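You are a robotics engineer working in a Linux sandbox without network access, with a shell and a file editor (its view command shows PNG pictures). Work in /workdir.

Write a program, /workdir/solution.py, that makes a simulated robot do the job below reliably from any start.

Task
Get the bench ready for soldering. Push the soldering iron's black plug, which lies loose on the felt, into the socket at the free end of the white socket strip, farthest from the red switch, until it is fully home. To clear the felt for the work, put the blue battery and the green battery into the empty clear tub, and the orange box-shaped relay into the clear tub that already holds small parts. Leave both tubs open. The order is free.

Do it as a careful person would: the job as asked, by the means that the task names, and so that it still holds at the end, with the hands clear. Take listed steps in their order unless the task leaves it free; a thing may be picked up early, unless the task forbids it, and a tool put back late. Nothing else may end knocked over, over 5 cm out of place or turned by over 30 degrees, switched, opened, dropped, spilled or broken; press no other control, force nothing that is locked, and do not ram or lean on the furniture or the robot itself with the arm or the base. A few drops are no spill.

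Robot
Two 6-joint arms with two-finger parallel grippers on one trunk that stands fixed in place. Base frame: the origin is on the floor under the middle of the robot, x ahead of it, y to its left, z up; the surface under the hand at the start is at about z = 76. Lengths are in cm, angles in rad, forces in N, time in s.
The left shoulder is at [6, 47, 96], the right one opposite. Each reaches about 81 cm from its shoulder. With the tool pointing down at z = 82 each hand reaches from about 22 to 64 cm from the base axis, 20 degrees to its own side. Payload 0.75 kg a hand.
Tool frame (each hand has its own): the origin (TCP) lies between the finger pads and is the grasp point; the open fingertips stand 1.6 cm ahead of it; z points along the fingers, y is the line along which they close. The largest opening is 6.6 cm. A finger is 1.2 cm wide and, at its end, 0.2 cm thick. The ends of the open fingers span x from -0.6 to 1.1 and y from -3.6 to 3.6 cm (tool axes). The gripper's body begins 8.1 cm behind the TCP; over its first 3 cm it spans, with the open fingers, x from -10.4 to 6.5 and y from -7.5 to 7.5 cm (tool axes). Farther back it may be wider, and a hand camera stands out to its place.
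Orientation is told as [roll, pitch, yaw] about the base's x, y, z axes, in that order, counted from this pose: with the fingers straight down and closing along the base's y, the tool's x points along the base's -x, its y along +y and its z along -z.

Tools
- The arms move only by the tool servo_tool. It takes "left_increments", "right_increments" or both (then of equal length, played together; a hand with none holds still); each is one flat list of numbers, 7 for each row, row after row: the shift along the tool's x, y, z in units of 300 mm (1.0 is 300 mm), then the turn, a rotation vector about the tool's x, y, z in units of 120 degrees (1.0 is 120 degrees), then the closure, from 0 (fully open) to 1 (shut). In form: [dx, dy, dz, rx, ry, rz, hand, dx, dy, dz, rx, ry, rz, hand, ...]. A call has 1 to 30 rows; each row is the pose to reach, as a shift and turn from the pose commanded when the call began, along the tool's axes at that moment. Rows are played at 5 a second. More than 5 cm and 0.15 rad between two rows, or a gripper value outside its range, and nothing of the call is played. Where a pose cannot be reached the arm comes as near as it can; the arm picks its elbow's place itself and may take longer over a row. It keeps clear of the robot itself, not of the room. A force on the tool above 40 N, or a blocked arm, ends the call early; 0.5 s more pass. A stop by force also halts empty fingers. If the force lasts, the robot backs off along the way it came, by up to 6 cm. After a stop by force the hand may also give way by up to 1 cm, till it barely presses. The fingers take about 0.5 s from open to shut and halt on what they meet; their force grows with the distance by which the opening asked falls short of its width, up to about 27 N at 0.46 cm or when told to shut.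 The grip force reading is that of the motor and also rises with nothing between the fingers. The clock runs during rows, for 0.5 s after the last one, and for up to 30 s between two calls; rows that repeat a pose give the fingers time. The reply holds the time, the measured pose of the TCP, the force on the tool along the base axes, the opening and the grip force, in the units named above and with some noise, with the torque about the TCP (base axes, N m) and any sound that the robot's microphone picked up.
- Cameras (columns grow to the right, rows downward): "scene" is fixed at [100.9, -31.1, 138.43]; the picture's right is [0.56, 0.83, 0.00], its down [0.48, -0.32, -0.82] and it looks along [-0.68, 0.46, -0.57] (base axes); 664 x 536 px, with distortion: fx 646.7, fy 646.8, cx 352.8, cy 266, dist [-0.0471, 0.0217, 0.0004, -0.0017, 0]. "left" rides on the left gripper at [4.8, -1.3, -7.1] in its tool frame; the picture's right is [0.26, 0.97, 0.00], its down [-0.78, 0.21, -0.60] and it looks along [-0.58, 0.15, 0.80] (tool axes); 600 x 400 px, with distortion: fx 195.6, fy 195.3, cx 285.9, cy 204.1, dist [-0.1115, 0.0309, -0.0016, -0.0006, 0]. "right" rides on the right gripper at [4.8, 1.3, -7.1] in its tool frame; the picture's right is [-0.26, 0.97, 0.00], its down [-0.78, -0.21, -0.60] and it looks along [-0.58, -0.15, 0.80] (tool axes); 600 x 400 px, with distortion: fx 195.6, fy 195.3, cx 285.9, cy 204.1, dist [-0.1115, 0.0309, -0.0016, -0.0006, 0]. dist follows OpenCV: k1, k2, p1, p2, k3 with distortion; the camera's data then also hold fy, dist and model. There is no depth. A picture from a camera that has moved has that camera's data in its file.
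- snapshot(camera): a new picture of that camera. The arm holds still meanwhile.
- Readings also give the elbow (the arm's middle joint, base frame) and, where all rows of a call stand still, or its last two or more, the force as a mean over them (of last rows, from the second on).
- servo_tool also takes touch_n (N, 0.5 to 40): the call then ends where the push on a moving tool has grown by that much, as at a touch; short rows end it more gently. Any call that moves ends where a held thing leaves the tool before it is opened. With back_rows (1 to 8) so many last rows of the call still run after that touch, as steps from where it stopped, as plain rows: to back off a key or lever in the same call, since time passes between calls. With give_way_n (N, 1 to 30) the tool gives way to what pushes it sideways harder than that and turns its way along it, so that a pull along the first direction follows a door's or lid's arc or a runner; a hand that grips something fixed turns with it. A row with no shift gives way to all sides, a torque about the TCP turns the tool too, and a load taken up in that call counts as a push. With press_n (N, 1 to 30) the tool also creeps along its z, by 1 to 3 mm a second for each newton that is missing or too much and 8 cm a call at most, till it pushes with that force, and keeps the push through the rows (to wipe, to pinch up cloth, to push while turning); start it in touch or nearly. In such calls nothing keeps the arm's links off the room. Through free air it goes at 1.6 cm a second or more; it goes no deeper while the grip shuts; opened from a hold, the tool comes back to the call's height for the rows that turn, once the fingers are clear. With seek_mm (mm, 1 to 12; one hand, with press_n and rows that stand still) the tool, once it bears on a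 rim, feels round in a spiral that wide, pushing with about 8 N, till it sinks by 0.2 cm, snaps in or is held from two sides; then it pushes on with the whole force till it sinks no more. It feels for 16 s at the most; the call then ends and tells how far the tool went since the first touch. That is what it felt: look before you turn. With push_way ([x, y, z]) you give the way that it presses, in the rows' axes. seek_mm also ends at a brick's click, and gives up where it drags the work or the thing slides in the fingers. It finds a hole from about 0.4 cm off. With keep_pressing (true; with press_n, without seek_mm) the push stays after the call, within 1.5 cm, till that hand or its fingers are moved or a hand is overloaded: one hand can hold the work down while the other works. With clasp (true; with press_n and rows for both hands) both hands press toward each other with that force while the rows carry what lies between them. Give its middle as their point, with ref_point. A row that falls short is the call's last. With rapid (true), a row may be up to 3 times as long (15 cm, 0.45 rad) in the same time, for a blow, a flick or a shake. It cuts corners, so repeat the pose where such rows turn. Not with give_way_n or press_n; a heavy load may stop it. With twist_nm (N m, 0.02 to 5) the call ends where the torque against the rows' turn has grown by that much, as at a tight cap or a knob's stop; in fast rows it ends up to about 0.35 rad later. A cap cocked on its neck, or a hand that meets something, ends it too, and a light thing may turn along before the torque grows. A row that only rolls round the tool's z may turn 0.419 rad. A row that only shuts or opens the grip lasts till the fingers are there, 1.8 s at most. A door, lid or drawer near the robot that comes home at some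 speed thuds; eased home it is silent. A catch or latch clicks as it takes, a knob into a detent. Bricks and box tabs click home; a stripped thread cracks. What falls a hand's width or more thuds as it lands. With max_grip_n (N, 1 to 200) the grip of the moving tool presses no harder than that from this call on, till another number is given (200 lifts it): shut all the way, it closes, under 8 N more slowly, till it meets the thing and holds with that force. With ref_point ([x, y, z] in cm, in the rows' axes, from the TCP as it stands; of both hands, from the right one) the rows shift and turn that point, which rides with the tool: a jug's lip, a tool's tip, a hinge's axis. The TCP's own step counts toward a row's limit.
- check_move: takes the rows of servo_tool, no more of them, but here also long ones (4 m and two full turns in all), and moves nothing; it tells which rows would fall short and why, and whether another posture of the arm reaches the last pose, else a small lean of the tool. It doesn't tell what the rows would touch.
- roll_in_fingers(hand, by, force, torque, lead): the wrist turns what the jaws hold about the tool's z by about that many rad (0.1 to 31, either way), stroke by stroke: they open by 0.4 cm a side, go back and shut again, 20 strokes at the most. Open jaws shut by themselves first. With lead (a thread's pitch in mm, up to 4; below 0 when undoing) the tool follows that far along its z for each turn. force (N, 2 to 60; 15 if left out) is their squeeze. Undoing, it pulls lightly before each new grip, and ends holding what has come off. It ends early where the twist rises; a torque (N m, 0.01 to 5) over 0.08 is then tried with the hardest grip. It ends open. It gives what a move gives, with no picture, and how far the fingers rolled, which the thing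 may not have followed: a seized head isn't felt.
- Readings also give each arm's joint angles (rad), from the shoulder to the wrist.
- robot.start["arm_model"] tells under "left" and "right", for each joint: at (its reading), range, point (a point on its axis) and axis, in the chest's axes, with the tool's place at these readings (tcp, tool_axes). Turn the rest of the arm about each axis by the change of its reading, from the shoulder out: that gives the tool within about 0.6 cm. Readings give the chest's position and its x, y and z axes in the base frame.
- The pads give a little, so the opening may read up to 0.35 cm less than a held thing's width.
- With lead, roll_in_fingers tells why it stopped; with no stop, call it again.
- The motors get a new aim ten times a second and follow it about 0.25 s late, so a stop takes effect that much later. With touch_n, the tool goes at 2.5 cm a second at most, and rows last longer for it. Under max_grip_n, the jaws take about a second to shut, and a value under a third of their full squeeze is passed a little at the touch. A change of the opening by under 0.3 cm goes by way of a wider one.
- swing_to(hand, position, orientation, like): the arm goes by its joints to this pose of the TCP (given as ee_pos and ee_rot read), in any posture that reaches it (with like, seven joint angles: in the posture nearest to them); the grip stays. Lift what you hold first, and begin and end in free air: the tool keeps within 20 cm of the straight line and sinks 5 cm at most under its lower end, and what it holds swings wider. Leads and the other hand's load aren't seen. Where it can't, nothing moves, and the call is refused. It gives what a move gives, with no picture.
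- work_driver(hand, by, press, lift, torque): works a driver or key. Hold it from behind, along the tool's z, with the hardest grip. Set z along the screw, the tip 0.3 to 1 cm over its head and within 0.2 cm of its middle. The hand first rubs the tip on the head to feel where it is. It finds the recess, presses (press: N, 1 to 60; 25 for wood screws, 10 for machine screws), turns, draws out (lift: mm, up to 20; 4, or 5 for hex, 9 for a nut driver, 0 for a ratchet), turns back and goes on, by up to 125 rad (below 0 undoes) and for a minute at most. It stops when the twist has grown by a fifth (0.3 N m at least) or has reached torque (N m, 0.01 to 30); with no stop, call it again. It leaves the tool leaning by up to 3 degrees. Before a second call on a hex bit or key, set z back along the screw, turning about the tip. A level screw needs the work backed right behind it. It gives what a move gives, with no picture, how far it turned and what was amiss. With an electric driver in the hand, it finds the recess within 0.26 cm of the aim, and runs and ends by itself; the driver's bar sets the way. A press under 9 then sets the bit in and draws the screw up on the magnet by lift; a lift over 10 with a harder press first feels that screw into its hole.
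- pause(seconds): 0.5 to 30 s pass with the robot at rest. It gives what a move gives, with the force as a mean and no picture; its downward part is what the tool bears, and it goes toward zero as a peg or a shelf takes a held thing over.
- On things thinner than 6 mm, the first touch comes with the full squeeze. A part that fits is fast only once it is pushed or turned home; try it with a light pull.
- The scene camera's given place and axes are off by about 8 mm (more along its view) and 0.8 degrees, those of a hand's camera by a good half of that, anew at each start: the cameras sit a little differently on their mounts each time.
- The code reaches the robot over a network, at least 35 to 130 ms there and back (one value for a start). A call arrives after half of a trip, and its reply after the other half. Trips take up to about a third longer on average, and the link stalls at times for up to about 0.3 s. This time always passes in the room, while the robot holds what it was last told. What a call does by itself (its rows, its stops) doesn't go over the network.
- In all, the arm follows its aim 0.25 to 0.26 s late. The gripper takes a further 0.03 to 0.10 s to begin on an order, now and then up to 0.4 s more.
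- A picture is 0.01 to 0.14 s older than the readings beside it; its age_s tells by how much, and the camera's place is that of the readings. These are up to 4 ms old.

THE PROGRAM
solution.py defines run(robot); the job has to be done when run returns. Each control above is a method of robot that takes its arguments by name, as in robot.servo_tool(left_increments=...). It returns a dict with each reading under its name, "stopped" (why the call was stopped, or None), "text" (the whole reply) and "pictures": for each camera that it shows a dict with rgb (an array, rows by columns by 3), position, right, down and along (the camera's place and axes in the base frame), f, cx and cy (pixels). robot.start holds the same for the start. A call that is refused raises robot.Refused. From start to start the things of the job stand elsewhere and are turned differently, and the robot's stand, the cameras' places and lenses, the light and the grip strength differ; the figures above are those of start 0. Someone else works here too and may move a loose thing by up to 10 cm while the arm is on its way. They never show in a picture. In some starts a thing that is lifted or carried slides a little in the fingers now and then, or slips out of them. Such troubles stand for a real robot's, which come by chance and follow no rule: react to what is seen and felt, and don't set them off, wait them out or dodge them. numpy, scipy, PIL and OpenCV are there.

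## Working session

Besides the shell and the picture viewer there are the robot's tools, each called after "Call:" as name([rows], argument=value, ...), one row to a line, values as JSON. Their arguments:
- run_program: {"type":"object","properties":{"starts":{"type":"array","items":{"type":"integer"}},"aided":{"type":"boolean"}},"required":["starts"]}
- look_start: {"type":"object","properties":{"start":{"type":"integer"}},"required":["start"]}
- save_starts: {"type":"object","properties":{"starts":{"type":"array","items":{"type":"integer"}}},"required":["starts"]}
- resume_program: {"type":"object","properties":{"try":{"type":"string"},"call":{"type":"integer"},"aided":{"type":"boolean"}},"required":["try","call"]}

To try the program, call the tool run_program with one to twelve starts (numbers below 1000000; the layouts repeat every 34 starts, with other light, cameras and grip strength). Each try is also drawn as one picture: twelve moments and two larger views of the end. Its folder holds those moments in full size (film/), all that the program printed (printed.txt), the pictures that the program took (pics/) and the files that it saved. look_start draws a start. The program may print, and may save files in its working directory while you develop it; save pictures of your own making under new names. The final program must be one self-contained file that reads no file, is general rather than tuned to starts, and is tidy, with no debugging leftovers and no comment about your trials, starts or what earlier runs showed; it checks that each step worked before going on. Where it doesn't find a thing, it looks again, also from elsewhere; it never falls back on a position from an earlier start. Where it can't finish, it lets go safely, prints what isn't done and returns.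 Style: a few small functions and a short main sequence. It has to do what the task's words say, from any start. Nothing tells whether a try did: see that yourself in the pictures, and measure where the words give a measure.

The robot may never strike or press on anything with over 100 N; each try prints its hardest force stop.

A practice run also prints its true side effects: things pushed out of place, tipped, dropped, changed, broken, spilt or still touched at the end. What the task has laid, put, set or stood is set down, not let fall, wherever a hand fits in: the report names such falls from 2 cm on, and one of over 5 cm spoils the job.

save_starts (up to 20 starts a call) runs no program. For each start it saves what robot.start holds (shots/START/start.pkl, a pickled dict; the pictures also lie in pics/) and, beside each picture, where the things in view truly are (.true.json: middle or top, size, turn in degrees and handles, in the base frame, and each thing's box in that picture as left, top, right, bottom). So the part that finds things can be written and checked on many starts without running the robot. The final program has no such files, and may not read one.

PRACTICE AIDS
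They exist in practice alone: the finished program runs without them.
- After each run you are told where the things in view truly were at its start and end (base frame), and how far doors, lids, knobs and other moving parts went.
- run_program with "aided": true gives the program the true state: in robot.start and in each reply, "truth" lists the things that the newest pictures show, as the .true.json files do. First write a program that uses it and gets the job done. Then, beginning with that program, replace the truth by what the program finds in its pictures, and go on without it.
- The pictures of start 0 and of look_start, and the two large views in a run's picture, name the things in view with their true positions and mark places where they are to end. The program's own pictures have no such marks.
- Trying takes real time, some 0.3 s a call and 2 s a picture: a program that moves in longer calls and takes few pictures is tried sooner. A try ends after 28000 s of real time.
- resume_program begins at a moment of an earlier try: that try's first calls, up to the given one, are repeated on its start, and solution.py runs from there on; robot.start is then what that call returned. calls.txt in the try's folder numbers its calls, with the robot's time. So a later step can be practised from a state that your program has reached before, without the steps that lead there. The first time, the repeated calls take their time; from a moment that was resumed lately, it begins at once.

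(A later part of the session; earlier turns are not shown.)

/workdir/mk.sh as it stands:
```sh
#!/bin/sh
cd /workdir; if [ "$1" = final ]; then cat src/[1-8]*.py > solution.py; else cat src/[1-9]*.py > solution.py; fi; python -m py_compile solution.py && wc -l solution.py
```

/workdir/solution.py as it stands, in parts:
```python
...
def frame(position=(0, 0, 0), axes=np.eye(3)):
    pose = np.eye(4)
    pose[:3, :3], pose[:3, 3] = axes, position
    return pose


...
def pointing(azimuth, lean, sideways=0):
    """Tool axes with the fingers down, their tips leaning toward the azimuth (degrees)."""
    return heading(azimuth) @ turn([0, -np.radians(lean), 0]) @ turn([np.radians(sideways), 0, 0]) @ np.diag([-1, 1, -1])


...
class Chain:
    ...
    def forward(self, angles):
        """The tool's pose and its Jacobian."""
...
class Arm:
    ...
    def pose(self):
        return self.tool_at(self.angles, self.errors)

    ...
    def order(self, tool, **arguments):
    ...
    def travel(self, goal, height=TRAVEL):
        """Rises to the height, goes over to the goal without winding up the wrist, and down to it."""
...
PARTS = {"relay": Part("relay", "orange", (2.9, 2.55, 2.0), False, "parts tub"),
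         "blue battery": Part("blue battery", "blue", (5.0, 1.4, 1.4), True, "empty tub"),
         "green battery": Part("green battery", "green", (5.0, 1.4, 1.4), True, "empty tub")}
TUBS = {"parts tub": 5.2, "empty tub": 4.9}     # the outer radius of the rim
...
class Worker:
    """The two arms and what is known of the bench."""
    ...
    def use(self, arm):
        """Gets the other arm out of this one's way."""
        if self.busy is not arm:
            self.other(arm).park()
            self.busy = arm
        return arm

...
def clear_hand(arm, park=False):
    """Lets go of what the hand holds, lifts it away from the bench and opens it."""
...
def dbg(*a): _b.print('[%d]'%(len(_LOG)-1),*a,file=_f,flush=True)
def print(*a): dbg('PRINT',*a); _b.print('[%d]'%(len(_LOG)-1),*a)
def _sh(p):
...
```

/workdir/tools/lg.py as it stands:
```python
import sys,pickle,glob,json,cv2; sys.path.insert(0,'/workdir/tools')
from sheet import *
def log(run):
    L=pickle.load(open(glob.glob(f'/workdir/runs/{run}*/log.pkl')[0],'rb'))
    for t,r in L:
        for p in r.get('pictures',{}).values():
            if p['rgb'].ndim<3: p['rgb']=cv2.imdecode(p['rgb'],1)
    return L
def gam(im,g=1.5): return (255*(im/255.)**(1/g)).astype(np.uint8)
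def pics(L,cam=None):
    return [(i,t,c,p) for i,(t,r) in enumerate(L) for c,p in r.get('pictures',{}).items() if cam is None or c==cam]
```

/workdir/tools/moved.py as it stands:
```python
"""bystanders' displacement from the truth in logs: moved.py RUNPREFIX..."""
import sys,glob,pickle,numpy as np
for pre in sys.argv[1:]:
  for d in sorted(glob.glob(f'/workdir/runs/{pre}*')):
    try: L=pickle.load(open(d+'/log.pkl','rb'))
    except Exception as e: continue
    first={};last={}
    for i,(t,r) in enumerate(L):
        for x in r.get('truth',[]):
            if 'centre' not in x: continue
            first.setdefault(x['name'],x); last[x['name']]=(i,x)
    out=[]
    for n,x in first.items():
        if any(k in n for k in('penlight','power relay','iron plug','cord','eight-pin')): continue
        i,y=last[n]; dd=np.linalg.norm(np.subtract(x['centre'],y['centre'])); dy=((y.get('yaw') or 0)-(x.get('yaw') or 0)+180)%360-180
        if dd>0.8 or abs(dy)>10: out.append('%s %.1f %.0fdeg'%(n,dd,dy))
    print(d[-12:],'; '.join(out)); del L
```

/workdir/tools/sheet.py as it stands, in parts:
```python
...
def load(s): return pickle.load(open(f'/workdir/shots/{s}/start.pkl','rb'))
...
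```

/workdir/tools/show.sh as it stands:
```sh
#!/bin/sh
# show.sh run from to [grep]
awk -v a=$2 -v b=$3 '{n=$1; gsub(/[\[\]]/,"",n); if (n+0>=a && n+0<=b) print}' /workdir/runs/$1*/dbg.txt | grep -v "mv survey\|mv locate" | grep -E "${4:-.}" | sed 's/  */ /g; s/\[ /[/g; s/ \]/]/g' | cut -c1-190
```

```bash
cd /workdir && cat > exp/unwind.py <<'E'


def _run(robot):
    worker = Worker(robot)
    for arm in worker.arms:
        worker.use(arm)
        arm.travel(frame((45, 15 * arm.outward, 95), pointing(0, 30)))
        a = np.array(robot.r.snapshot(camera=arm.side).get(arm.side + "_joint angles", np.r_[arm.angles[:2], 0, arm.angles[2:]]))
        print("before", np.degrees(arm.angles).round())
        like = a.copy(); like[4] += 2.9 * (1 if a[4] < 0 else -1); like[5] *= -1; like[6] += 2.9 * (1 if a[6] < 0 else -1)
        for ori in ([0, -0.9, 0.3 * -arm.outward], [0, 0.9, 0], [0.4, -0.6, 0]):
            try:
                arm.order("swing_to", hand=arm.side, position=[45, 15 * arm.outward, 97], orientation=ori, like=like.tolist())
            except Setback as e:
                print(e); continue
            arm.command = arm.chain.forward(arm.angles)[0]
            print("flipped", np.degrees(arm.angles).round(), arm.pose[:3, 3])
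            break
        clear_hand(arm)
        print("cleared", np.degrees(arm.angles).round(), arm.pose[:3, 3])
        arm.travel(frame((45, 15 * arm.outward, 95), pointing(0, 30)))
        print("again", np.degrees(arm.angles).round(), arm.pose[:3, 3])
E
./mk.sh; cat exp/unwind.py >> solution.py
```

```text
1433 solution.py
```

Call:
run_program(starts=[0], aided=true)

```text
start 0: the program ran to its end; ended at 28 s after 13 calls; force stops 0; side effects: none; picture: runs/025_start0/film.png
truly, at the start (base frame, cm): soldering iron plug middle [47.5, 0.8, 78.2], turned -87.0 degrees; socket middle [65.0, 19.0, 79.6], turned 90.0 degrees; penlight battery middle [53.5, 12.3, 76.7], turned 114.0 degrees; lidded spare tub middle [40.9, 11.3, 78.7], turned -43.0 degrees; penlight battery middle [57.8, 18.9, 76.7], turned -49.0 degrees; orange power relay middle [49.8, -21.1, 77.0], turned -20.0 degrees; clear parts tub middle [49.0, -11.0, 78.8], turned 90.0 degrees; small yellow transformer middle [46.4, -10.2, 77.0], turned 55.0 degrees; dark green capacitor middle [47.1, -8.5, 77.0], turned 90.0 degrees; blue relay middle [49.1, -11.1, 78.3], turned -128.0 degrees; pale yellow disc capacitor middle [48.5, -8.9, 77.6], turned 109.0 degrees; black capacitor middle [47.3, -13.3, 77.0], turned -145.0 degrees; dark purple capacitor middle [48.1, -10.8, 77.0], turned 140.0 degrees; dark grey inductor middle [48.7, -8.8, 76.9], turned 90.0 degrees; long black capacitor middle [49.9, -11.5, 77.0], turned 142.0 degrees; black transistor middle [49.0, -13.8, 76.6], turned 140.0 degrees
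truly, at the end (base frame, cm): soldering iron plug middle [47.5, 0.8, 78.2], turned -87.0 degrees; socket middle [65.0, 19.0, 79.6], turned 90.0 degrees; penlight battery middle [53.5, 12.3, 76.7], turned 114.0 degrees; lidded spare tub middle [40.9, 11.3, 78.7], turned -43.0 degrees; penlight battery middle [57.8, 18.9, 76.7], turned -49.0 degrees; orange power relay middle [49.8, -21.1, 77.0], turned -20.0 degrees; clear parts tub middle [49.0, -11.0, 78.8], turned 90.0 degrees; blue relay middle [49.1, -11.1, 78.3], turned -128.0 degrees; black capacitor middle [47.3, -13.3, 77.0], turned -145.0 degrees; small yellow transformer middle [46.4, -10.2, 77.0], turned 55.0 degrees; pale yellow disc capacitor middle [48.5, -8.9, 77.6], turned 109.0 degrees; dark purple capacitor middle [48.1, -10.8, 77.0], turned 140.0 degrees; black transistor middle [49.0, -13.8, 76.6], turned 140.0 degrees; long black capacitor middle [49.9, -11.5, 77.0], turned 142.0 degrees; dark green capacitor middle [47.1, -8.5, 77.0], turned 90.0 degrees; grey box fuse middle [50.1, -14.0, 76.6], turned 70.0 degrees
truly, parts that move: fume fan vanes turns from 0 (shut) to 180 (open) degrees: -0 at the start, -0 to -0 on the way, -0 at the end; fume fan speed dial turns from 0 (shut) to 120 (open) degrees: 0 at the start, 0 to 0 on the way, 0 at the end
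[1] before [ 48.  17.  92. -27.  53.  61.]
[2] flipped [ 49.  11. 111. 116. -26. -98.] [45.05 14.95 95.23]
[4] cleared [41.  7. 87.  0. 89. 40.] [ 34.98  21.82 103.21]
[5] again [ 48.  19.  92. -28.  52.  62.] [45.13 15.16 94.55]
[7] before [ 48.  17.  92. -27.  52.  61.]
[8] flipped [ 49.  11. 111. 116. -27. -97.] [ 45.06 -14.97  95.27]
[10] cleared [41.  6. 87.  0. 89. 40.] [ 34.95 -21.81 103.25]
[11] again [ 48.  19.  92. -28.  52.  62.] [ 44.91 -14.9   94.61]
```

```bash
cd /workdir && ./mk.sh; cat > tools/dist.py <<'E'
"""things that jumped while no hand was near"""
import sys,glob,pickle,numpy as np
for pre in sys.argv[1:]:
  for d in sorted(glob.glob(f'/workdir/runs/{pre}*')):
    try: L=pickle.load(open(d+'/log.pkl','rb'))
    except Exception: continue
    last={};out=[]
    for i,(t,r) in enumerate(L):
        cur={}
        for x in r.get('truth',[]):
            if 'centre' in x and any(k in x['name'] for k in('penlight','power relay','iron plug',' tub')): cur.setdefault(x['name'],[]).append(np.array(x['centre']))
        for n,cs in cur.items():
            if n in last:
                for c in cs:
                    dd=min(np.linalg.norm(c-p) for p in last[n])
                    near=min(np.linalg.norm(c-np.array(r.get(h+'_ee_pos',[0,0,0]))) for h in('left','right'))
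                    if dd>2 and near>5 and c[2]<79 and (len(last[n])>=len(cs)) and not('penlight' in n and len(last[n])<2): out.append('%d %s %s %.1f'%(i,t.split('/')[-1].split()[-1],n[-12:],dd))
            if 'penlight' not in n or len(cs)==2: last[n]=cs
            elif n in last and len(last[n])==2:
                k=int(np.argmin([np.linalg.norm(cs[0]-p) for p in last[n]])); last[n][k]=cs[0]
    print(d[-8:],out[:4]); del L
E
python tools/dist.py 019 022 023 024
```

```text
1433 solution.py
start102 []
start109 []
start110 []
start122 ['100 locate  power relay 12.3']
start123 []
start124 []
start145 []
start146 []
start147 []
start148 []
start149 []
start150 []
start151 []
start152 []
start153 []
start154 []
start155 []
start159 []
start160 []
start161 []
start162 []
start163 []
start164 []
start165 []
```

```bash
cd /workdir && python tools/dist.py 00 010 011 012 013 014 015 016 017 018 2>&1 | grep -v "\[\]" | cut -c1-170; ls runs | sed 's/_start/ /' | awk '{a[$1]=a[$1]" "$2} END{for(k in a) print k":"a[k]}' | sort | tr '\n' ';'
```

```text
Traceback (most recent call last):
  File "/workdir/tools/dist.py", line 8, in <module>
    for i,(t,r) in enumerate(L):
          ^^^^^
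ValueError: too many values to unpack (expected 2)
003: 0;004: 19 7;005: 10 18 30 8;006: 19;007: 19;008: 10 21 3 8;009: 34 39 46;010: 35 36;011: 37;012: 68 69 70 71 72 73 74 75 76 77 78 79;013: 71 73;014: 70 71 73 74;015: 71;016: 70 71 73 74;017: 68 69 72 75 76 77 78 79 80 81 82 83;018: 100 72 79 86 88 89;019: 102 109 110 122 123 124;020: 111 114 116 117 119 125;021: 115 118 121 127 128 135;022: 145 146 147 148 149 150;023: 151 152 153 154 155 159;024: 160 161 162 163 164 165;025: 0;
```

```bash
cd /workdir && sed -i 's/for i,(t,r) in enumerate(L):/for i,(t,r,*_) in enumerate(x if isinstance(x[1],dict) else (str(x[0]),[y for y in x if isinstance(y,dict)][-1]) for x in L):/' tools/dist.py; python tools/dist.py 009 010 011 012 013 014 015 016 017 018 2>&1 | grep -v "\[\]" | cut -c1-170; for s in 35 36; do cat runs/010_start$s/printed.txt | head -3 | cut -c1-100; done; ls runs/010_start36
```

```text
Traceback (most recent call last):
  File "/workdir/tools/dist.py", line 8, in <module>
    for i,(t,r,*_) in enumerate(x if isinstance(x[1],dict) else (str(x[0]),[y for y in x if isinstance(y,dict)][-1]) for x in L):
                      ~~~~~~~~~^^^^^^^^^^^^^^^^^^^^^^^^^^^^^^^^^^^^^^^^^^^^^^^^^^^^^^^^^^^^^^^^^^^^^^^^^^^^^^^^^^^^^^^^^^^^^^^^^
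  File "/workdir/tools/dist.py", line 8, in <genexpr>
    for i,(t,r,*_) in enumerate(x if isinstance(x[1],dict) else (str(x[0]),[y for y in x if isinstance(y,dict)][-1]) for x in L):
                                                ~^^^
KeyError: 1
calls.txt
film
film.png
log.pkl
pics
printed.txt
solution.py
```

```bash
cd /workdir && python tools/dist.py 012 013 014 015 016 017 018 2>&1 | grep -v "\[\]" | cut -c1-170; python - <<'E'
import pickle,numpy as np
L=pickle.load(open('/workdir/runs/010_start36/log.pkl','rb')); print(len(L),type(L[0]))
E
head -c 600 runs/010_start36/calls.txt; wc -l runs/010_start36/calls.txt; grep -v "^ *#" runs/010_start36/solution.py | tail -25 | cut -c1-150
```

```text
_start74 ['21 survey ed spare tub 8.9']
_start71 ['76 insert ng iron plug 3.3']
_start74 ['21 survey ed spare tub 6.8']
_start86 ['114 insert ng iron plug 5.4']
2 <class 'dict'>
1 2.8 s servo_tool
2 6.0 s servo_tool
3 8.8 s servo_tool
4 11.2 s servo_tool
5 13.1 s servo_tool
6 15.1 s servo_tool
7 18.7 s servo_tool
8 21.5 s servo_tool
9 23.1 s servo_tool
10 26.1 s servo_tool
11 29.3 s servo_tool
12 31.4 s servo_tool
13 33.8 s servo_tool
14 36.0 s servo_tool
15 38.6 s servo_tool
16 41.2 s servo_tool
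17 44.0 s servo_tool
18 45.8 s servo_tool
19 47.4 s servo_tool
20 50.1 s servo_tool
21 53.3 s servo_tool
22 56.5 s servo_tool
23 60.3 s servo_tool
24 63.9 s servo_tool
25 65.7 s servo_tool
26 68.1 s servo_tool
27 70.3 s servo_tool
28 73.3 s servo_tool
29 75.5 s servo_tool
30 171 runs/010_start36/calls.txt
    rng=np.random.default_rng(2); out=[]
    def meas(r,h): return frame(r[h+'_ee_pos'],Rotation.from_euler('xyz',r[h+'_ee_rot']).as_matrix()@FLIP)
    def ori(az,l): return Rotation.from_euler('ZY',[az,-l],degrees=True).as_matrix()@FLIP
    cmd={h:meas(robot.start,h) for h in ('left','right')}; last={'r':robot.start}
    def send(h,G,tag,hold=1):
        d=inv(cmd[h])@G; w=turn_of(d); n=int(max(np.linalg.norm(d[:3,3])/3,np.linalg.norm(w)/.12))+1
        rows=[[*(d[:3,3]*f/30),*(w*f/np.radians(120)),0] for f in list(np.arange(1,n+1)/n)+[1]*hold]
        r=robot.servo_tool(**{h+'_increments':[float(x) for x in np.ravel(rows)]}); cmd[h]=G; last['r']=r
        out.append((h,tag,G,dict(r)))
        if r['stopped'] or 'commanded' in r['text']: print(tag,r['text'][:300])
    send('right',frame([28,-42,106],ori(0,0)),'park')
    for h,sg in (('left',1),('right',-1)):
        ch=Chain(robot.start,h); k=0
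        while k<(40 if sg>0 else 25):
            P=rng.uniform([32,-5,87],[66,30,100])*[1,sg,1]; R=ori(sg*rng.uniform(-80,30),rng.uniform(0,40))
            if np.linalg.norm(P-20*R[:,2]-[6,47*sg,96])>56: continue
            send(h,frame(P,R),'big',hold=2); k+=1
        if sg>0:
            send(h,frame([65,19,90],ori(-27,33)),'big'); q=ch.inverse(cmd[h],np.array(last['r'][h+'_joint angles'])[JOINTS])
            for j in range(6):
                st=np.radians([.2,.5,.5,.3,.4,.3][j])
                for s in [2]*3+[-1]*10+[1]*4:
                    q[j]+=s*st; send(h,ch.forward(q)[0],'j%d'%j)
            send(h,frame([45,25,100],ori(-25,10)),'park'); send(h,frame([28,35,106],ori(0,0)),'park')
    pickle.dump((robot.start,out),open('log.pkl','wb'))
```

```bash
cd /workdir && cat > exp/stale.py <<'E'


_rng = None; _done = set()
def _off(lo, hi):
    a = _rng.uniform(0, 2 * np.pi); return frame(_rng.uniform(lo, hi) * np.array([np.cos(a), np.sin(a), 0]))
_lr = Worker.look_round
def _look_round(self):
    global _rng
    first = self.survey is None
    _lr(self)
    if first:
        _rng = np.random.default_rng(int(abs(self.left.errors[0]) * 1e6))
        for name in ("plug", *TUBS, *PARTS):
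            if name in self.bench.places: self.bench.places[name] = _off(5, 10) @ self.bench.places[name]
Worker.look_round = _look_round
_loc = Worker.locate
def _locate(self, name, arm=None):
    pose, views = _loc(self, name, arm)
    if name not in _done and _rng.random() < 0.7:
        _done.add(name); pose = _off(2, 8) @ pose; self.bench.places[name] = pose; dbg('STALE', name, _sh(pose))
    return pose, views
Worker.locate = _locate
E
./mk.sh; cat exp/stale.py >> solution.py
```

```text
1433 solution.py
```

Call:
run_program(starts=[166,167,168,169], aided=true)

```text
start 166: the program ran to its end; ended at 614 s after 445 calls; force stops 0; side effects: none; picture: runs/026_start166/film.png
truly, at the start (base frame, cm): soldering iron plug middle [47.7, 0.7, 78.1], turned -180.0 degrees; socket middle [65.0, 19.0, 79.6], turned 90.0 degrees; penlight battery middle [32.9, 2.6, 76.7], turned -26.0 degrees; lidded spare tub middle [45.9, 12.6, 78.7], turned 168.0 degrees; penlight battery middle [52.7, 27.1, 76.7], turned -42.0 degrees; orange power relay middle [38.6, -14.0, 77.0], turned -129.0 degrees; clear parts tub middle [49.0, -11.0, 78.8], turned 90.0 degrees; small yellow transformer middle [46.4, -10.2, 77.0], turned 55.0 degrees; blue relay middle [49.1, -11.1, 78.3], turned -128.0 degrees; dark green capacitor middle [47.1, -8.5, 77.0], turned 90.0 degrees; pale yellow disc capacitor middle [48.5, -8.9, 77.6], turned 109.0 degrees; black capacitor middle [47.3, -13.3, 77.0], turned -145.0 degrees; dark purple capacitor middle [48.1, -10.8, 77.0], turned 140.0 degrees; long black capacitor middle [49.9, -11.5, 77.0], turned 142.0 degrees; black transistor middle [49.0, -13.8, 76.6], turned 140.0 degrees; red film capacitor middle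 [50.1, -8.1, 76.7], turned 160.0 degrees
truly, at the end (base frame, cm): soldering iron plug middle [64.2, 19.0, 80.4], turned -90.0 degrees; socket middle [65.0, 19.0, 79.6], turned 90.0 degrees; penlight battery middle [45.6, 12.6, 77.1], turned -40.0 degrees; lidded spare tub middle [46.0, 12.4, 78.7], turned 168.0 degrees; penlight battery middle [45.6, 12.6, 78.4], turned -118.0 degrees; orange power relay middle [49.2, -10.9, 80.1], turned -69.0 degrees; clear parts tub middle [49.1, -11.0, 78.8], turned 90.0 degrees; fume fan vanes middle [44.0, 60.3, 102.5], turned to -0.0 degrees (shut 0.0, open 180.0); cross screwdriver middle [35.0, -45.0, 77.5], turned 90.0 degrees; fume fan speed dial middle [44.0, 57.5, 80.7], turned to 0.0 degrees (shut 0.0, open 120.0); fume fan middle [44.0, 64.5, 95.9], turned 0.0 degrees; fume fan cord middle [52.9, 47.1, 77.0]; black capacitor middle [47.4, -13.3, 77.0], turned -145.0 degrees; black transistor middle [49.0, -13.7, 76.6], turned 140.0 degrees; steel tweezers middle [59.2, -35.5, 76.4], turned 90.0 degrees; tweezers leg middle [59.8, -36.4, 76.4], turned to -0.0 degrees (shut 0.0, open 5.0)
truly, parts that move: fume fan vanes turns from 0 (shut) to 180 (open) degrees: -0 at the start, -0 to -0 on the way, -0 at the end; tweezers leg turns from 0 (shut) to 5 (open) degrees: -0 at the start, -0 to -0 on the way, -0 at the end; fume fan speed dial turns from 0 (shut) to 120 (open) degrees: 0 at the start, 0 to 0 on the way, 0 at the end; bottom right parts cabinet drawer slides from 0 (shut) to 125 (open) mm: 0 at the start, 0 to 0 on the way, 0 at the end; bench mains switch turns from -12 (shut) to 12 (open) degrees: -12 at the start, -12 to -12 on the way, -12 at the end; multimeter dial turns from 0 (shut) to 180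 (open) degrees: 0 at the start, 0 to 0 on the way, 0 at the end; third third parts cabinet drawer slides from 0 (shut) to 125 (open) mm: 0 at the start, 0 to 0 on the way, 0 at the end; third right parts cabinet drawer slides from 0 (shut) to 125 (open) mm: 0 at the start, 0 to 0 on the way, 0 at the end
[85] relay: neither hand gets at it
[188] blue battery: it has moved
[294] green battery: it has moved
[445] The bench is ready.

start 167: the program ran to its end; ended at 657 s after 469 calls; force stops 2, the hardest at 40 N; side effects: none; picture: runs/026_start167/film.png
truly, at the start (base frame, cm): soldering iron plug middle [55.4, 15.5, 78.1], turned 6.0 degrees; socket middle [65.0, 19.0, 79.6], turned 90.0 degrees; penlight battery middle [30.9, 8.9, 76.7], turned 58.0 degrees; lidded spare tub middle [50.3, 26.2, 78.7], turned -102.0 degrees; penlight battery middle [42.1, 6.5, 76.7], turned -37.0 degrees; orange power relay middle [32.9, -9.6, 77.0], turned -44.0 degrees; clear parts tub middle [49.0, -11.0, 78.8], turned 90.0 degrees; small yellow transformer middle [46.4, -10.1, 77.0], turned 55.0 degrees; dark green capacitor middle [47.1, -8.5, 77.0], turned 90.0 degrees; pale yellow disc capacitor middle [48.5, -8.9, 77.6], turned 109.0 degrees; blue relay middle [49.1, -11.1, 78.3], turned -128.0 degrees; dark purple capacitor middle [48.1, -10.8, 77.0], turned 140.0 degrees; black capacitor middle [47.3, -13.3, 77.0], turned -145.0 degrees; long black capacitor middle [49.9, -11.5, 77.0], turned 142.0 degrees; black transistor middle [49.0, -13.8, 76.6], turned 140.0 degrees; small black capacitor middle [51.0, -11.8, 76.9], turned 86.0 degrees
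truly, at the end (base frame, cm): soldering iron plug middle [65.8, 19.0, 80.4], turned 90.0 degrees; socket middle [65.0, 19.0, 79.6], turned 90.0 degrees; penlight battery middle [50.3, 26.6, 77.1], turned 158.0 degrees; lidded spare tub middle [50.5, 26.6, 78.7], turned -102.0 degrees; penlight battery middle [50.2, 26.4, 78.4], turned -100.0 degrees; orange power relay middle [49.0, -10.6, 80.0], turned -150.0 degrees; clear parts tub middle [49.1, -10.9, 78.8], turned 90.0 degrees; cross screwdriver middle [35.0, -45.0, 77.5], turned 90.0 degrees; fume fan middle [44.0, 64.5, 95.9], turned 0.0 degrees; fume fan cord middle [52.8, 47.1, 77.0]; black transistor middle [49.0, -13.7, 76.6], turned 140.0 degrees; steel tweezers middle [59.2, -35.5, 76.4], turned 90.0 degrees; grey box fuse middle [50.2, -14.0, 76.6], turned 70.0 degrees; tweezers leg middle [59.8, -36.3, 76.4], turned to -0.0 degrees (shut 0.0, open 5.0); small yellow transformer middle [46.5, -10.1, 77.0], turned 55.0 degrees; black flux brush middle [56.9, -22.8, 76.4], turned 93.0 degrees
truly, parts that move: fume fan vanes turns from 0 (shut) to 180 (open) degrees: -0 at the start, -0 to -0 on the way, -0 at the end; tweezers leg turns from 0 (shut) to 5 (open) degrees: -0 at the start, -0 to -0 on the way, -0 at the end; fume fan speed dial turns from 0 (shut) to 120 (open) degrees: 0 at the start, 0 to 0 on the way, 0 at the end; multimeter dial turns from 0 (shut) to 180 (open) degrees: 0 at the start, 0 to 0 on the way, 0 at the end; bench mains switch turns from -12 (shut) to 12 (open) degrees: -12 at the start, -12 to -12 on the way, -12 at the end; third third parts cabinet drawer slides from 0 (shut) to 125 (open) mm: 0 at the start, 0 to 0 on the way, 0 at the end; third right parts cabinet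 drawer slides from 0 (shut) to 125 (open) mm: 0 at the start, 0 to 0 on the way, 0 at the end; second right parts cabinet drawer slides from 0 (shut) to 125 (open) mm: 0 at the start, 0 to 0 on the way, 0 at the end
[88] relay: it has moved
[295] green battery: it has moved
[396] plug: it has moved
[438] plug: the left arm stopped short: stopped in row 2 (left hand): the force on the tool passed its limit at 40 N (the readings are from after the stop); the commanded pose is now the measured one
[469] The bench is ready.

start 168: the program ran to its end; ended at 1086 s after 765 calls; force stops 0; side effects: none; picture: runs/026_start168/film.png
truly, at the start (base frame, cm): soldering iron plug middle [60.0, 10.4, 77.9], turned -21.0 degrees; socket middle [65.0, 19.0, 79.6], turned 90.0 degrees; penlight battery middle [38.3, -6.4, 76.7], turned -60.0 degrees; lidded spare tub middle [36.6, 24.3, 78.7], turned 149.0 degrees; penlight battery middle [52.3, 19.9, 76.7], turned -17.0 degrees; orange power relay middle [49.4, -31.3, 77.0], turned -147.0 degrees; clear parts tub middle [49.0, -11.0, 78.8], turned 90.0 degrees; small yellow transformer middle [46.4, -10.1, 77.0], turned 55.0 degrees; black capacitor middle [47.3, -13.3, 77.0], turned -145.0 degrees; blue relay middle [49.1, -11.1, 78.3], turned -128.0 degrees; pale yellow disc capacitor middle [48.5, -8.9, 77.6], turned 109.0 degrees; dark purple capacitor middle [48.1, -10.8, 77.0], turned 140.0 degrees; long black capacitor middle [49.9, -11.5, 77.0], turned 142.0 degrees; small yellow capacitor middle [51.1, -12.8, 76.6], turned 97.0 degrees; black flux brush middle [56.9, -22.8, 76.4], turned 93.0 degrees; solder wire reel middle [64.8, -8.7, 77.4], turned 70.0 degrees
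truly, at the end (base frame, cm): soldering iron plug middle [65.8, 19.0, 80.4], turned 90.0 degrees; socket middle [65.0, 19.0, 79.6], turned 90.0 degrees; penlight battery middle [37.5, 23.7, 77.1], turned -41.0 degrees; lidded spare tub middle [36.7, 24.3, 78.7], turned 149.0 degrees; penlight battery middle [37.0, 24.2, 78.4], turned 20.0 degrees; orange power relay middle [48.4, -11.1, 80.0], turned -72.0 degrees; clear parts tub middle [49.0, -11.0, 78.8], turned 90.0 degrees; cross screwdriver middle [35.0, -45.0, 77.5], turned 90.0 degrees; fume fan middle [44.0, 64.5, 95.9], turned 0.0 degrees; fume fan cord middle [52.8, 47.1, 77.0]; steel tweezers middle [59.2, -35.5, 76.4], turned 90.0 degrees; tweezers leg middle [59.8, -36.3, 76.4], turned to -0.0 degrees (shut 0.0, open 5.0); fume fan plug middle [64.2, 36.6, 80.4], turned -90.0 degrees; blue relay middle [49.1, -10.9, 78.3], turned -128.0 degrees; black flux brush middle [56.9, -22.8, 76.4], turned 93.0 degrees; dark purple capacitor middle [48.2, -10.8, 77.0], turned 140.0 degrees
truly, parts that move: fume fan vanes turns from 0 (shut) to 180 (open) degrees: -0 at the start, -0 to -0 on the way, -0 at the end; fume fan speed dial turns from 0 (shut) to 120 (open) degrees: 0 at the start, 0 to 0 on the way, 0 at the end; tweezers leg turns from 0 (shut) to 5 (open) degrees: -0 at the start, -0 to -0 on the way, -0 at the end; bottom right parts cabinet drawer slides from 0 (shut) to 125 (open) mm: 0 at the start, 0 to 0 on the way, 0 at the end; bench mains switch turns from -12 (shut) to 12 (open) degrees: -12 at the start, -12 to -12 on the way, -12 at the end; multimeter dial turns from 0 (shut) to 180 (open) degrees: 0 at the start, 0 to 0 on the way, 0 at the end; brass wool slides from 0 (shut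) to 14 (open) mm: -0 at the start, -0 to -0 on the way, -0 at the end; third right parts cabinet drawer slides from 0 (shut) to 125 (open) mm: 0 at the start, 0 to 0 on the way, 0 at the end
[88] relay: it has moved
[353] plug: it has moved
[429] plug: the left arm stopped short: stopped in row 17 (left hand): the held thing left the tool; the commanded pose is now the measured one
[646] plug: the pins do not find the holes
[765] The bench is ready.

start 169: the program ran to its end; ended at 623 s after 441 calls; force stops 1, the hardest at 47 N; side effects: none; picture: runs/026_start169/film.png
truly, at the start (base frame, cm): soldering iron plug middle [56.5, 10.8, 78.1], turned 47.0 degrees; socket middle [65.0, 19.0, 79.6], turned 90.0 degrees; penlight battery middle [38.8, -2.9, 76.7], turned 122.0 degrees; lidded spare tub middle [52.3, 28.5, 78.7], turned 84.0 degrees; penlight battery middle [39.6, 19.7, 76.7], turned -167.0 degrees; orange power relay middle [36.2, -22.7, 77.0], turned -169.0 degrees; clear parts tub middle [49.0, -11.0, 78.8], turned 90.0 degrees; small yellow transformer middle [46.4, -10.2, 77.0], turned 55.0 degrees; dark green capacitor middle [47.1, -8.5, 77.0], turned 90.0 degrees; blue relay middle [49.1, -11.1, 78.3], turned -128.0 degrees; black capacitor middle [47.3, -13.3, 77.0], turned -145.0 degrees; pale yellow disc capacitor middle [48.5, -8.9, 77.6], turned 109.0 degrees; dark purple capacitor middle [48.1, -10.8, 77.0], turned 140.0 degrees; black transistor middle [49.0, -13.8, 76.6], turned 140.0 degrees; long black capacitor middle [49.9, -11.5, 77.0], turned 142.0 degrees; fume fan plug middle [64.2, 36.6, 80.4], turned -90.0 degrees
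truly, at the end (base frame, cm): soldering iron plug middle [65.8, 19.0, 80.4], turned 90.0 degrees; socket middle [65.0, 19.0, 79.6], turned 90.0 degrees; penlight battery middle [53.0, 26.7, 77.1], turned 171.0 degrees; lidded spare tub middle [52.4, 28.2, 78.7], turned 85.0 degrees; penlight battery middle [52.3, 29.5, 77.1], turned -179.0 degrees; orange power relay middle [48.9, -10.8, 80.1], turned 111.0 degrees; clear parts tub middle [49.0, -11.0, 78.8], turned 90.0 degrees; fume fan vanes middle [44.0, 60.3, 102.5], turned to -0.0 degrees (shut 0.0, open 180.0); cross screwdriver middle [35.0, -45.0, 77.5], turned 90.0 degrees; fume fan speed dial middle [44.0, 57.5, 80.7], turned to 0.0 degrees (shut 0.0, open 120.0); fume fan middle [44.0, 64.5, 95.9], turned 0.0 degrees; third right parts cabinet drawer middle [11.5, 70.9, 102.2], slid to 0.0 (shut 0.0, open 12.5); fume fan cord middle [52.9, 47.1, 77.0]; second right parts cabinet drawer middle [11.5, 70.9, 109.5], slid to 0.0 (shut 0.0, open 12.5); bottom right parts cabinet drawer middle [11.5, 70.9, 94.9], slid to 0.0 (shut 0.0, open 12.5); top right parts cabinet drawer middle [11.5, 70.9, 116.8], slid to 0.0 (shut 0.0, open 12.5)
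truly, parts that move: fume fan vanes turns from 0 (shut) to 180 (open) degrees: -0 at the start, -0 to -0 on the way, -0 at the end; fume fan speed dial turns from 0 (shut) to 120 (open) degrees: 0 at the start, 0 to 0 on the way, 0 at the end; tweezers leg turns from 0 (shut) to 5 (open) degrees: -0 at the start, -0 to -0 on the way, -0 at the end; third right parts cabinet drawer slides from 0 (shut) to 125 (open) mm: 0 at the start, 0 to 0 on the way, 0 at the end; bottom right parts cabinet drawer slides from 0 (shut) to 125 (open) mm: 0 at the start, 0 to 0 on the way, 0 at the end; bench mains switch turns from -12 (shut) to 12 (open) degrees: -12 at the start, -12 to -12 on the way, -12 at the end; multimeter dial turns from 0 (shut) to 180 (open) degrees: 0 at the start, 0 to 0 on the way, 0 at the end; second right parts cabinet drawer slides from 0 (shut) to 125 (open) mm: 0 at the start, 0 to 0 on the way, 0 at the end
[88] relay: it has moved
[190] blue battery: it has moved
[300] green battery: it has moved
[431] plug: the left arm stopped short: stopped in row 12 (left hand): the force on the tool passed its limit at 47 N (the readings are from after the stop); the commanded pose is now the measured one
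[441] The bench is ready.
```

```bash
cd /workdir; ./mk.sh; python tools/moved.py 026; echo; tools/show.sh 026_start167 428 441 | cut -c1-160; echo; tools/show.sh 026_start169 426 433 | cut -c1-160
```

```text
1433 solution.py
026_start166 
026_start167 
026_start168 
026_start169 

[428] mv insert [65.66 18.86 84.64] err [0.05 -0.1 0.16] [-0.1 -0.2 -0.1] F [-5.4, 3.0, 3.7] w 3.4
[429] held [65.6 18.8 81.58] y-0.3 t0.6 slid [0.01 0.01 0.04] [0. 1. -0.] share 0.94/1 c [66.43 18.81 83.67] TRUE [([65.8, 19.0, 83.6], 90.0, 1)]
[430] mv insert/hover [65.64 18.85 84.28] err [0.04 -0.19 0.32] [-0.2 -0.1 -0.] F [26.6, -15.0, -4.9] w 3.4
[431] mv insert/hover [65.64 18.85 83.98] err [-0.09 0.03 0.03] [-0.1 -0.1 -0.2] F [3.8, -2.5, 5.3] w 3.4
[432] mv insert/hover [65.64 18.85 83.78] err [-0.14 0.06 -0.12] [0.1 0.1 -0.1] F [-15.8, 9.9, 2.6] w 3.4
[433] mv insert/hover [65.64 18.85 83.68] err [-0.1 0.04 -0.17] [0.1 0.1 0.] F [-21.5, 12.3, 1.9] w 3.4
[434] mv insert/hover [65.64 18.85 83.63] err [-0.05 0.03 -0.11] [0.1 0.1 0.] F [-19.3, 12.4, 1.5] w 3.4
[435] mv insert [65.64 18.85 83.18] err [-0.02 0.05 0.02] [0. -0.1 -0.] F [-8.8, 4.5, 5.1] w 3.4
[436] mv insert [65.64 18.85 82.28] err [0.08 -0.03 0.46] [0.1 -0.2 -0.] F [-26.1, 14.4, 6.6] w 3.4
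[437] mv insert [65.73 18.81 82.08] err [0.13 -0.03 -0.01] [0.3 0.2 0.3] F [-29.3, 15.5, 18.4] w 3.4
[438] PRINT plug: the left arm stopped short: stopped in row 2 (left hand): the force on the tool passed its limit at 40 N (the readings are from after the stop
[440] mv clear_hand/let_go [65.86 18.76 82.06] err [-0.01 -0.01 0.02] [-0.1 0.2 -0.1] F [-28.9, 15.9, -2.6] w 3.4

[426] mv push_home/hover [64.84 19.32 85.35] err [-0.03 0.05 -0.14] [-0.1 0. 0.1] F [3.9, -3.1, 6.0] w 0.0
[427] mv push_home/hover [64.84 19.32 85.15] err [-0.11 -0.03 -0.08] [0.4 -0.1 -0.3] F [-10.4, 4.8, 3.1] w 0.0
[428] mv push_home/hover [64.84 19.32 85.05] err [0.07 0.01 0.14] [-0.5 -0. -0.] F [-17.8, 8.3, 3.2] w 0.0
[429] mv push_home [64.84 19.32 84.12] err [0.11 0.02 0.72] [-0.5 -0.7 0.1] F [-8.2, 5.7, 7.5] w 0.0
[430] mv push_home [64.84 19.32 83.92] err [0.32 -0.15 0.83] [-0.3 -0.7 0.2] F [-9.3, 6.3, 29.1] w 0.0
[431] PRINT plug: the left arm stopped short: stopped in row 12 (left hand): the force on the tool passed its limit at 47 N (the readings are from after the sto
[432] mv clear_hand [65.05 19.35 86.] err [0.53 0.03 1.65] [-0.7 -1.6 0.1] F [-0.2, 0.0, -8.4] w 0.0
```

```bash
cd /workdir && tools/show.sh 026_start168 340 765 "PRINT|plan_|held|STALE|plug_in_socket \[|find_plug" | cut -c1-185 | head -60
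```

```text
[342] find_plug [59.5 12.13 75.89] y-109.7 t12.0 TRUE [([60.0, 10.4, 77.9], -21.0, 12)]
[348] find_plug [59.54 12.13 75.82] y-110.3 t11.7 TRUE [([60.0, 10.4, 77.9], -21.0, 12)]
[348] STALE plug [54.59 15.99 75.82] y-110.3 t11.7
[348] plan_plugging 4.59 grip w3.4 az12 lean33 [64.11 19.74 79.79] y0.6 t0.0
[353] PRINT plug: it has moved
[355] mv plug_in_socket [61.16 21.02 88.64] err [0.02 -0.14 -0.] [-0.2 0.1 -0.1] F [-25.5, 10.6, -2.2] w 6.6
[357] mv plug_in_socket [62.06 20.7 88.84] err [-0.08 0. 0.09] [-0.2 -0.1 -0.3] F [-26.7, 13.7, -1.9] w 6.6
[359] mv plug_in_socket [61.24 21.18 88.65] err [0.11 -0.01 0.11] [-0.3 -0.3 0.1] F [-24.9, 15.5, -2.3] w 6.6
[366] find_plug [59.56 12.05 75.75] y-110.6 t11.1 TRUE [([60.0, 10.4, 77.9], -21.0, 12)]
[372] find_plug [59.49 12.08 75.86] y-110.4 t11.4 TRUE [([60.0, 10.4, 77.9], -21.0, 12)]
[378] find_plug [59.5 12.11 75.88] y-110.5 t11.5 TRUE [([60.0, 10.4, 77.9], -21.0, 12)]
[378] plan_plugging inf None None
[378] plan_shifting 5.87 left grip w0.9 az90 lean36 [52.41 15.57 76.] y-60.5 t0.0 
[403] mv plug_in_socket [61.16 21.02 88.64] err [-0.08 -0.18 0.01] [-0. 0. -0.2] F [-27.9, 10.5, -1.7] w 6.55
[405] mv plug_in_socket [62.06 20.7 88.84] err [0.05 0.05 -0.] [-0.2 0. 0.1] F [-28.0, 14.1, -3.8] w 6.55
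[407] mv plug_in_socket [61.24 21.18 88.65] err [0.06 -0.06 0.08] [-0.3 -0.1 0.] F [-22.6, 13.1, -2.2] w 6.55
[414] find_plug [55.3 15.6 75.84] y-99.9 t10.3 TRUE [([56.0, 13.9, 77.9], -10.0, 11)]
[414] plan_plugging 4.85 grip w3.4 az18 lean39 [64.11 19.74 79.79] y0.6 t0.0
[427] held [55.55 15.66 75.95] y-99.6 t11.1 slid [-0.05 0. -0.04] [-1. -1. 1.] share 0.91/2 c [55.37 14.49 77.86] TRUE [([56.2, 13.8, 77.9], -10.0, 11)]
[429] PRINT plug: the left arm stopped short: stopped in row 17 (left hand): the held thing left the tool; the commanded pose is now the measured one
[432] mv plug_in_socket [61.16 21.02 88.64] err [0.15 -0.14 2.33] [-1.7 -1.9 -0.7] F [-28.7, 11.3, -2.9] w 6.59
[434] mv plug_in_socket [62.06 20.7 88.84] err [0.3 -0.04 2.17] [-1.2 -1.8 -0.3] F [-27.8, 13.7, -3.8] w 6.59
[436] mv plug_in_socket [61.24 21.18 88.65] err [0.13 -0.07 1.66] [-0.7 -1.5 -0.2] F [-11.8, 7.7, 0.9] w 6.59
[443] find_plug [62.8 17.74 79.8] y-103.7 t42.2 TRUE [([63.3, 15.1, 81.0], -12.0, 43)]
[449] find_plug [62.71 17.72 80.04] y-102.8 t43.6 TRUE [([63.3, 15.1, 81.0], -12.0, 43)]
[455] find_plug [62.74 17.76 79.93] y-102.4 t43.1 TRUE [([63.3, 15.1, 81.0], -12.0, 43)]
[455] plan_plugging inf None None
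[455] plan_shifting 20.61 left grip w3.4 az18 lean81 [50.38 15.88 76.] y-105.6 t33.0 
[482] mv plug_in_socket [61.16 21.02 88.64] err [0.19 -0.21 0.6] [-0.9 -1.2 0.2] F [-27.2, 12.0, -3.0] w 6.6
[484] mv plug_in_socket [62.06 20.7 88.84] err [0.29 -0.13 0.85] [-0.7 -1.5 -0.1] F [-20.6, 11.3, -1.0] w 6.6
[486] mv plug_in_socket [61.24 21.18 88.65] err [0.21 -0.11 0.95] [-0.5 -1.3 -0.2] F [-23.8, 13.9, -1.9] w 6.6
[493] find_plug [51.62 15.01 75.89] y-107.6 t11.6 TRUE [([52.2, 13.3, 77.9], -18.0, 12)]
[493] plan_plugging 3.04 grip w3.4 az0 lean33 [64.11 19.74 79.79] y0.6 t0.0
[512] held [51.93 15.07 75.98] y-107.8 t12.4 slid [0.07 -0.01 -0.12] [-0. -0. 0.] share 0.78/27 c [51.57 13.9 77.86] TRUE [([52.4, 13.3, 77.9], -19.0, 12)]
[517] held [64.17 19.55 81.75] y0.4 t1.5 slid [0.01 0.01 0.15] [0. 2. -0.] share 0.86/1 c [65.01 19.58 83.83] TRUE [([65.9, 18.8, 84.1], 86.0, 2)]
[530] held [64.15 19.66 81.25] y0.4 t3.4 slid [0.13 -0.03 -0.] [-0. -3. 0.] share 0.88/1 c [64.82 19.66 83.39] TRUE [([65.8, 18.8, 83.5], 83.0, 4)]
[543] held [63.86 19.87 81.32] y0.4 t1.3 slid [-0.01 0.02 0.1] [0. 2. -0.] share 0.94/1 c [64.71 19.88 83.4] TRUE [([65.6, 19.0, 83.6], 83.0, 1)]
[555] held [64.11 19.78 81.66] y0.2 t3.4 slid [0.02 -0.04 -0.17] [-0. -3. 0.] share 0.87/1 c [64.78 19.78 83.81] TRUE [([65.8, 19.0, 83.8], 83.0, 3)]
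[567] held [64.25 19.7 81.84] y0.7 t2.5 slid [-0.01 0.03 0.18] [1. 3. -0.] share 0.94/1 c [65.13 19.74 83.91] TRUE [([66.1, 18.9, 84.1], 83.0, 0)]
[577] held [63.99 19.83 81.21] y0.4 t0.7 slid [0. 0. -0.03] [-0. -1. 0.] share 0.91/1 c [64.76 19.83 83.31] TRUE [([65.7, 19.0, 83.5], 83.0, 2)]
[587] held [64.36 19.64 81.86] y0.5 t0.9 slid [-0. -0.01 0.01] [0. -0. -0.] share 0.90/1 c [65.13 19.67 83.97] TRUE [([66.0, 18.8, 84.1], 83.0, 2)]
[600] held [63.83 19.8 81.92] y0.5 t0.3 slid [0.01 0. 0.02] [-0. 0. 0.] share 0.94/1 c [64.62 19.82 84.02] TRUE [([65.5, 19.0, 84.2], 83.0, 2)]
[612] held [64.04 19.53 82.13] y0.7 t1.3 slid [-0. -0. -0.02] [0. -1. -0.] share 0.88/1 c [64.79 19.55 84.25] TRUE [([65.7, 18.7, 84.4], 83.0, 3)]
[625] held [64.29 20. 81.84] y0.5 t4.8 slid [0.01 -0.04 -0.24] [-1. -4. 1.] share 0.86/2 c [64.92 19.97 84.] TRUE [([66.0, 19.2, 83.9], 82.0, 2)]
[646] PRINT plug: the pins do not find the holes
[649] mv plug_in_socket [61.16 21.02 88.64] err [-0.08 -0.19 0.73] [-0.7 -0.4 0.] F [-25.9, 10.4, -2.5] w 6.6
[651] mv plug_in_socket [62.06 20.7 88.84] err [0.05 -0.08 0.84] [-0.7 -0.9 -0.] F [-27.2, 13.2, -3.2] w 6.6
[653] mv plug_in_socket [61.24 21.18 88.65] err [0.23 -0.1 1.11] [-0.3 -1.1 -0.1] F [-23.5, 13.6, -2.1] w 6.6
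[660] find_plug [51.55 14.73 76.85] y-60.3 t65.2 TRUE [([51.3, 12.4, 77.7], 5.0, 66)]
[660] plan_plugging inf None None
[660] plan_shifting 8.22 left grip w0.9 az-70 lean38 [49.47 13.26 76.] y-35.3 t0.0 
[689] mv plug_in_socket [61.16 21.02 88.64] err [0.32 -0.11 1.14] [-1.1 -0.8 -0.] F [-0.4, 0.9, -6.2] w 6.6
[691] mv plug_in_socket [62.06 20.7 88.84] err [0.17 -0.07 0.91] [-0.6 -1.1 0.1] F [-27.8, 14.3, -3.2] w 6.6
[693] mv plug_in_socket [61.24 21.18 88.65] err [0.24 -0.04 0.9] [-0.5 -1.1 -0.2] F [-27.0, 15.0, -3.5] w 6.6
[700] find_plug [51.15 14. 75.94] y-54.5 t22.6 TRUE [([52.0, 13.5, 78.3], 33.0, 27)]
[700] plan_plugging 4.85 grip w3.4 az-42 lean27 [64.11 19.74 79.79] y0.6 t0.0
[719] held [51.54 13.99 75.95] y-57.0 t25.9 slid [0.09 0. -0.07] [-1. 1. 1.] share 0.94/3 c [51.39 14.12 78.19] TRUE [([52.2, 13.5, 78.3], 33.0, 27)]
[724] held [64.22 19.57 81.84] y0.7 t2.5 slid [0.03 -0.02 -0.1] [-0. -1. 0.] share 0.97/1 c [64.94 19.63 83.97] TRUE [([65.8, 18.9, 84.1], 90.0, 3)]
[737] mv plug_in_socket [61.16 21.02 88.64] err [-0.05 0.13 0.46] [-0.1 -0.4 0.5] F [-27.2, 11.0, -3.2] w 6.6
[739] mv plug_in_socket [62.06 20.7 88.84] err [0.14 0.09 0.81] [-0.2 -1. 0.1] F [-27.6, 14.3, -2.8] w 6.6
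```

```bash
cd /workdir; cat tools/dev.py | head -40; grep " mv " runs/025_start0/dbg.txt | sed 's/  */ /g' | cut -c1-120; python - <<'E'
import pickle
L=pickle.load(open('/workdir/runs/026_start168/log.pkl','rb'))
print(L[429][1]['text'][:900])
E
```

```text
"""offline helpers: load src parts, rebuild arms/views from logs"""
import sys,glob,time,os; sys.path[:0]=['/workdir/tools']
from lg import log,pics,gam,sheet,lab,named,load,truth,pickle
for f in sorted(glob.glob('/workdir/src/[0-8]*.py')): exec(compile(open(f).read(),f,'exec'))
np.set_printoptions(precision=2,suppress=True,linewidth=190)
class Fake:
    def __init__(s,st): s.start=st
def rebuild(L,h,tag=None,errors=None):
    a=Arm(Fake(L[0][1]),h); V=[]
    if errors is not None: a.errors=errors if len(errors)==15 else np.r_[errors[:12],0,0,errors[12]]
    for k,(t,r) in enumerate(L[1:],1):
        if h+'_ee_pos' in r: a.read(r)
        if h in r.get('pictures',{}) and (tag is None or t.endswith(tag)):
            v=View(a,r['pictures'][h]['rgb']); v.rgb=r['pictures'][h]['rgb']; v.truth=r.get('truth'); v.k=k; V.append(v)
    return a,V
def tr(T,n): return [np.array(t['centre']+[t['yaw']]) for t in T if t['name']==n]
def last_truth(L,k=None):
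    T={}
    for t,r in L[:k]:
        for x in r.get('truth',[]):
            key=x['name']
            if key=='penlight battery':
                key+=str(min(range(2),key=lambda i: norm(np.subtract(T[key+str(i)]['centre'],x['centre'])) if key+str(i) in T else 2.5))
            if key=='socket' and key in T and T[key]['centre'][1]<x['centre'][1]: continue
            T[key]=x
    return T
def dataset(starts,run='012'):
    for s in starts:
        L=log('%s_start%d'%(run,s)); D={'s':s,'L':L}
        for h in ('left','right'):
            a,V=rebuild(L,h,None,pickle.load(open('/workdir/view/err_012_%d.pkl'%s,'rb'))[h=='right'] if run=='012' else L[0][1]['errors_'+h]); D[h]=a
            for tag in ('survey','locate','look_at_socket'): D[h,tag]=[v for v in V if L[v.k][0].endswith(tag)]
        yield D
def true_plug(t):
    R=heading(t['yaw']-90); return frame(np.array(t['centre'])-R@(0.8,0,2.1),R)
def draw_plug(v,pose,box=(170,60,430,300),z=3,search=3,g=1.8):
    x0,y0,x1,y1=box; im=cv2.resize(gam(v.rgb,g)[y0:y1,x0:x1],None,fx=z,fy=z,interpolation=cv2.INTER_CUBIC)
    def pt(p): return (int(round((p[0]-x0+.5)*z-.5)),int(round((p[1]-y0+.5)*z-.5)))
    if pose is not None:
        P,N,E=plug_edges(v,pose,search)
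[1] mv [45. 15. 95.] err [-0.18 0.06 0.56] [-0.4 0.1 0. ] F [1.4, 0.4, 4.7] w 6.6
[5] mv [45. 15. 95.] err [ 0.13 0.16 -0.45] [0.2 0.2 0.3] F [0.1, 0.4, 4.9] w 6.6
[6] mv [ 28. 37. 104.] err [0.09 0.03 0.22] [-0.1 -0.5 -0.1] F [10.2, -6.7, 3.8] w 6.6
[7] mv [ 45. -15. 95.] err [-0.18 -0.17 0.79] [ 0.7 -0.1 0.1] F [2.0, 2.9, 6.8] w 6.6
[11] mv [ 45. -15. 95.] err [-0.09 0.1 -0.39] [-0.1 0.2 -0.2] F [3.6, 3.7, 6.9] w 6.6
time_s: 621.3
left_ee_pos: [62.91, 17.45, 85.12]
left_ee_rot: [-0.002, -0.66, -0.004]
left_ft_force: [20.3, -14.9, -5.2]
left_torque: [0.34, 0.18, 0.15]
left_width: 0.0
left_grip_force: 25.7
left_joint angles: [0.583, 0.808, 0.0, 1.157, -0.562, 0.681, 0.932]
left_elbow: [27.51, 32.78, 112.4]
right_ee_pos: [28.67, -37.8, 104.31]
right_ee_rot: [-0.037, -0.049, -0.009]
right_ft_force: [0.7, 0.1, 0.3]
right_torque: [-0.03, 0.04, 0.02]
right_width: 6.58
right_grip_force: 0.0
right_joint angles: [0.428, -0.396, 0.0, 2.025, -0.052, 1.485, 0.442]
right_elbow: [0.5, -49.49, 125.99]
left joints allow a turn about the tool's z of: [4.014, -2.094]
chest position: [-0.0, 0.0, 95.99]
chest axes: [[1.0, 0.0, 0.0], [0.0, 1.0, 0.0], [0.0, 0.0, 1.0]]
stopped in row 17 (left hand): the held thing left the tool; the commanded pose is now the measured one
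```

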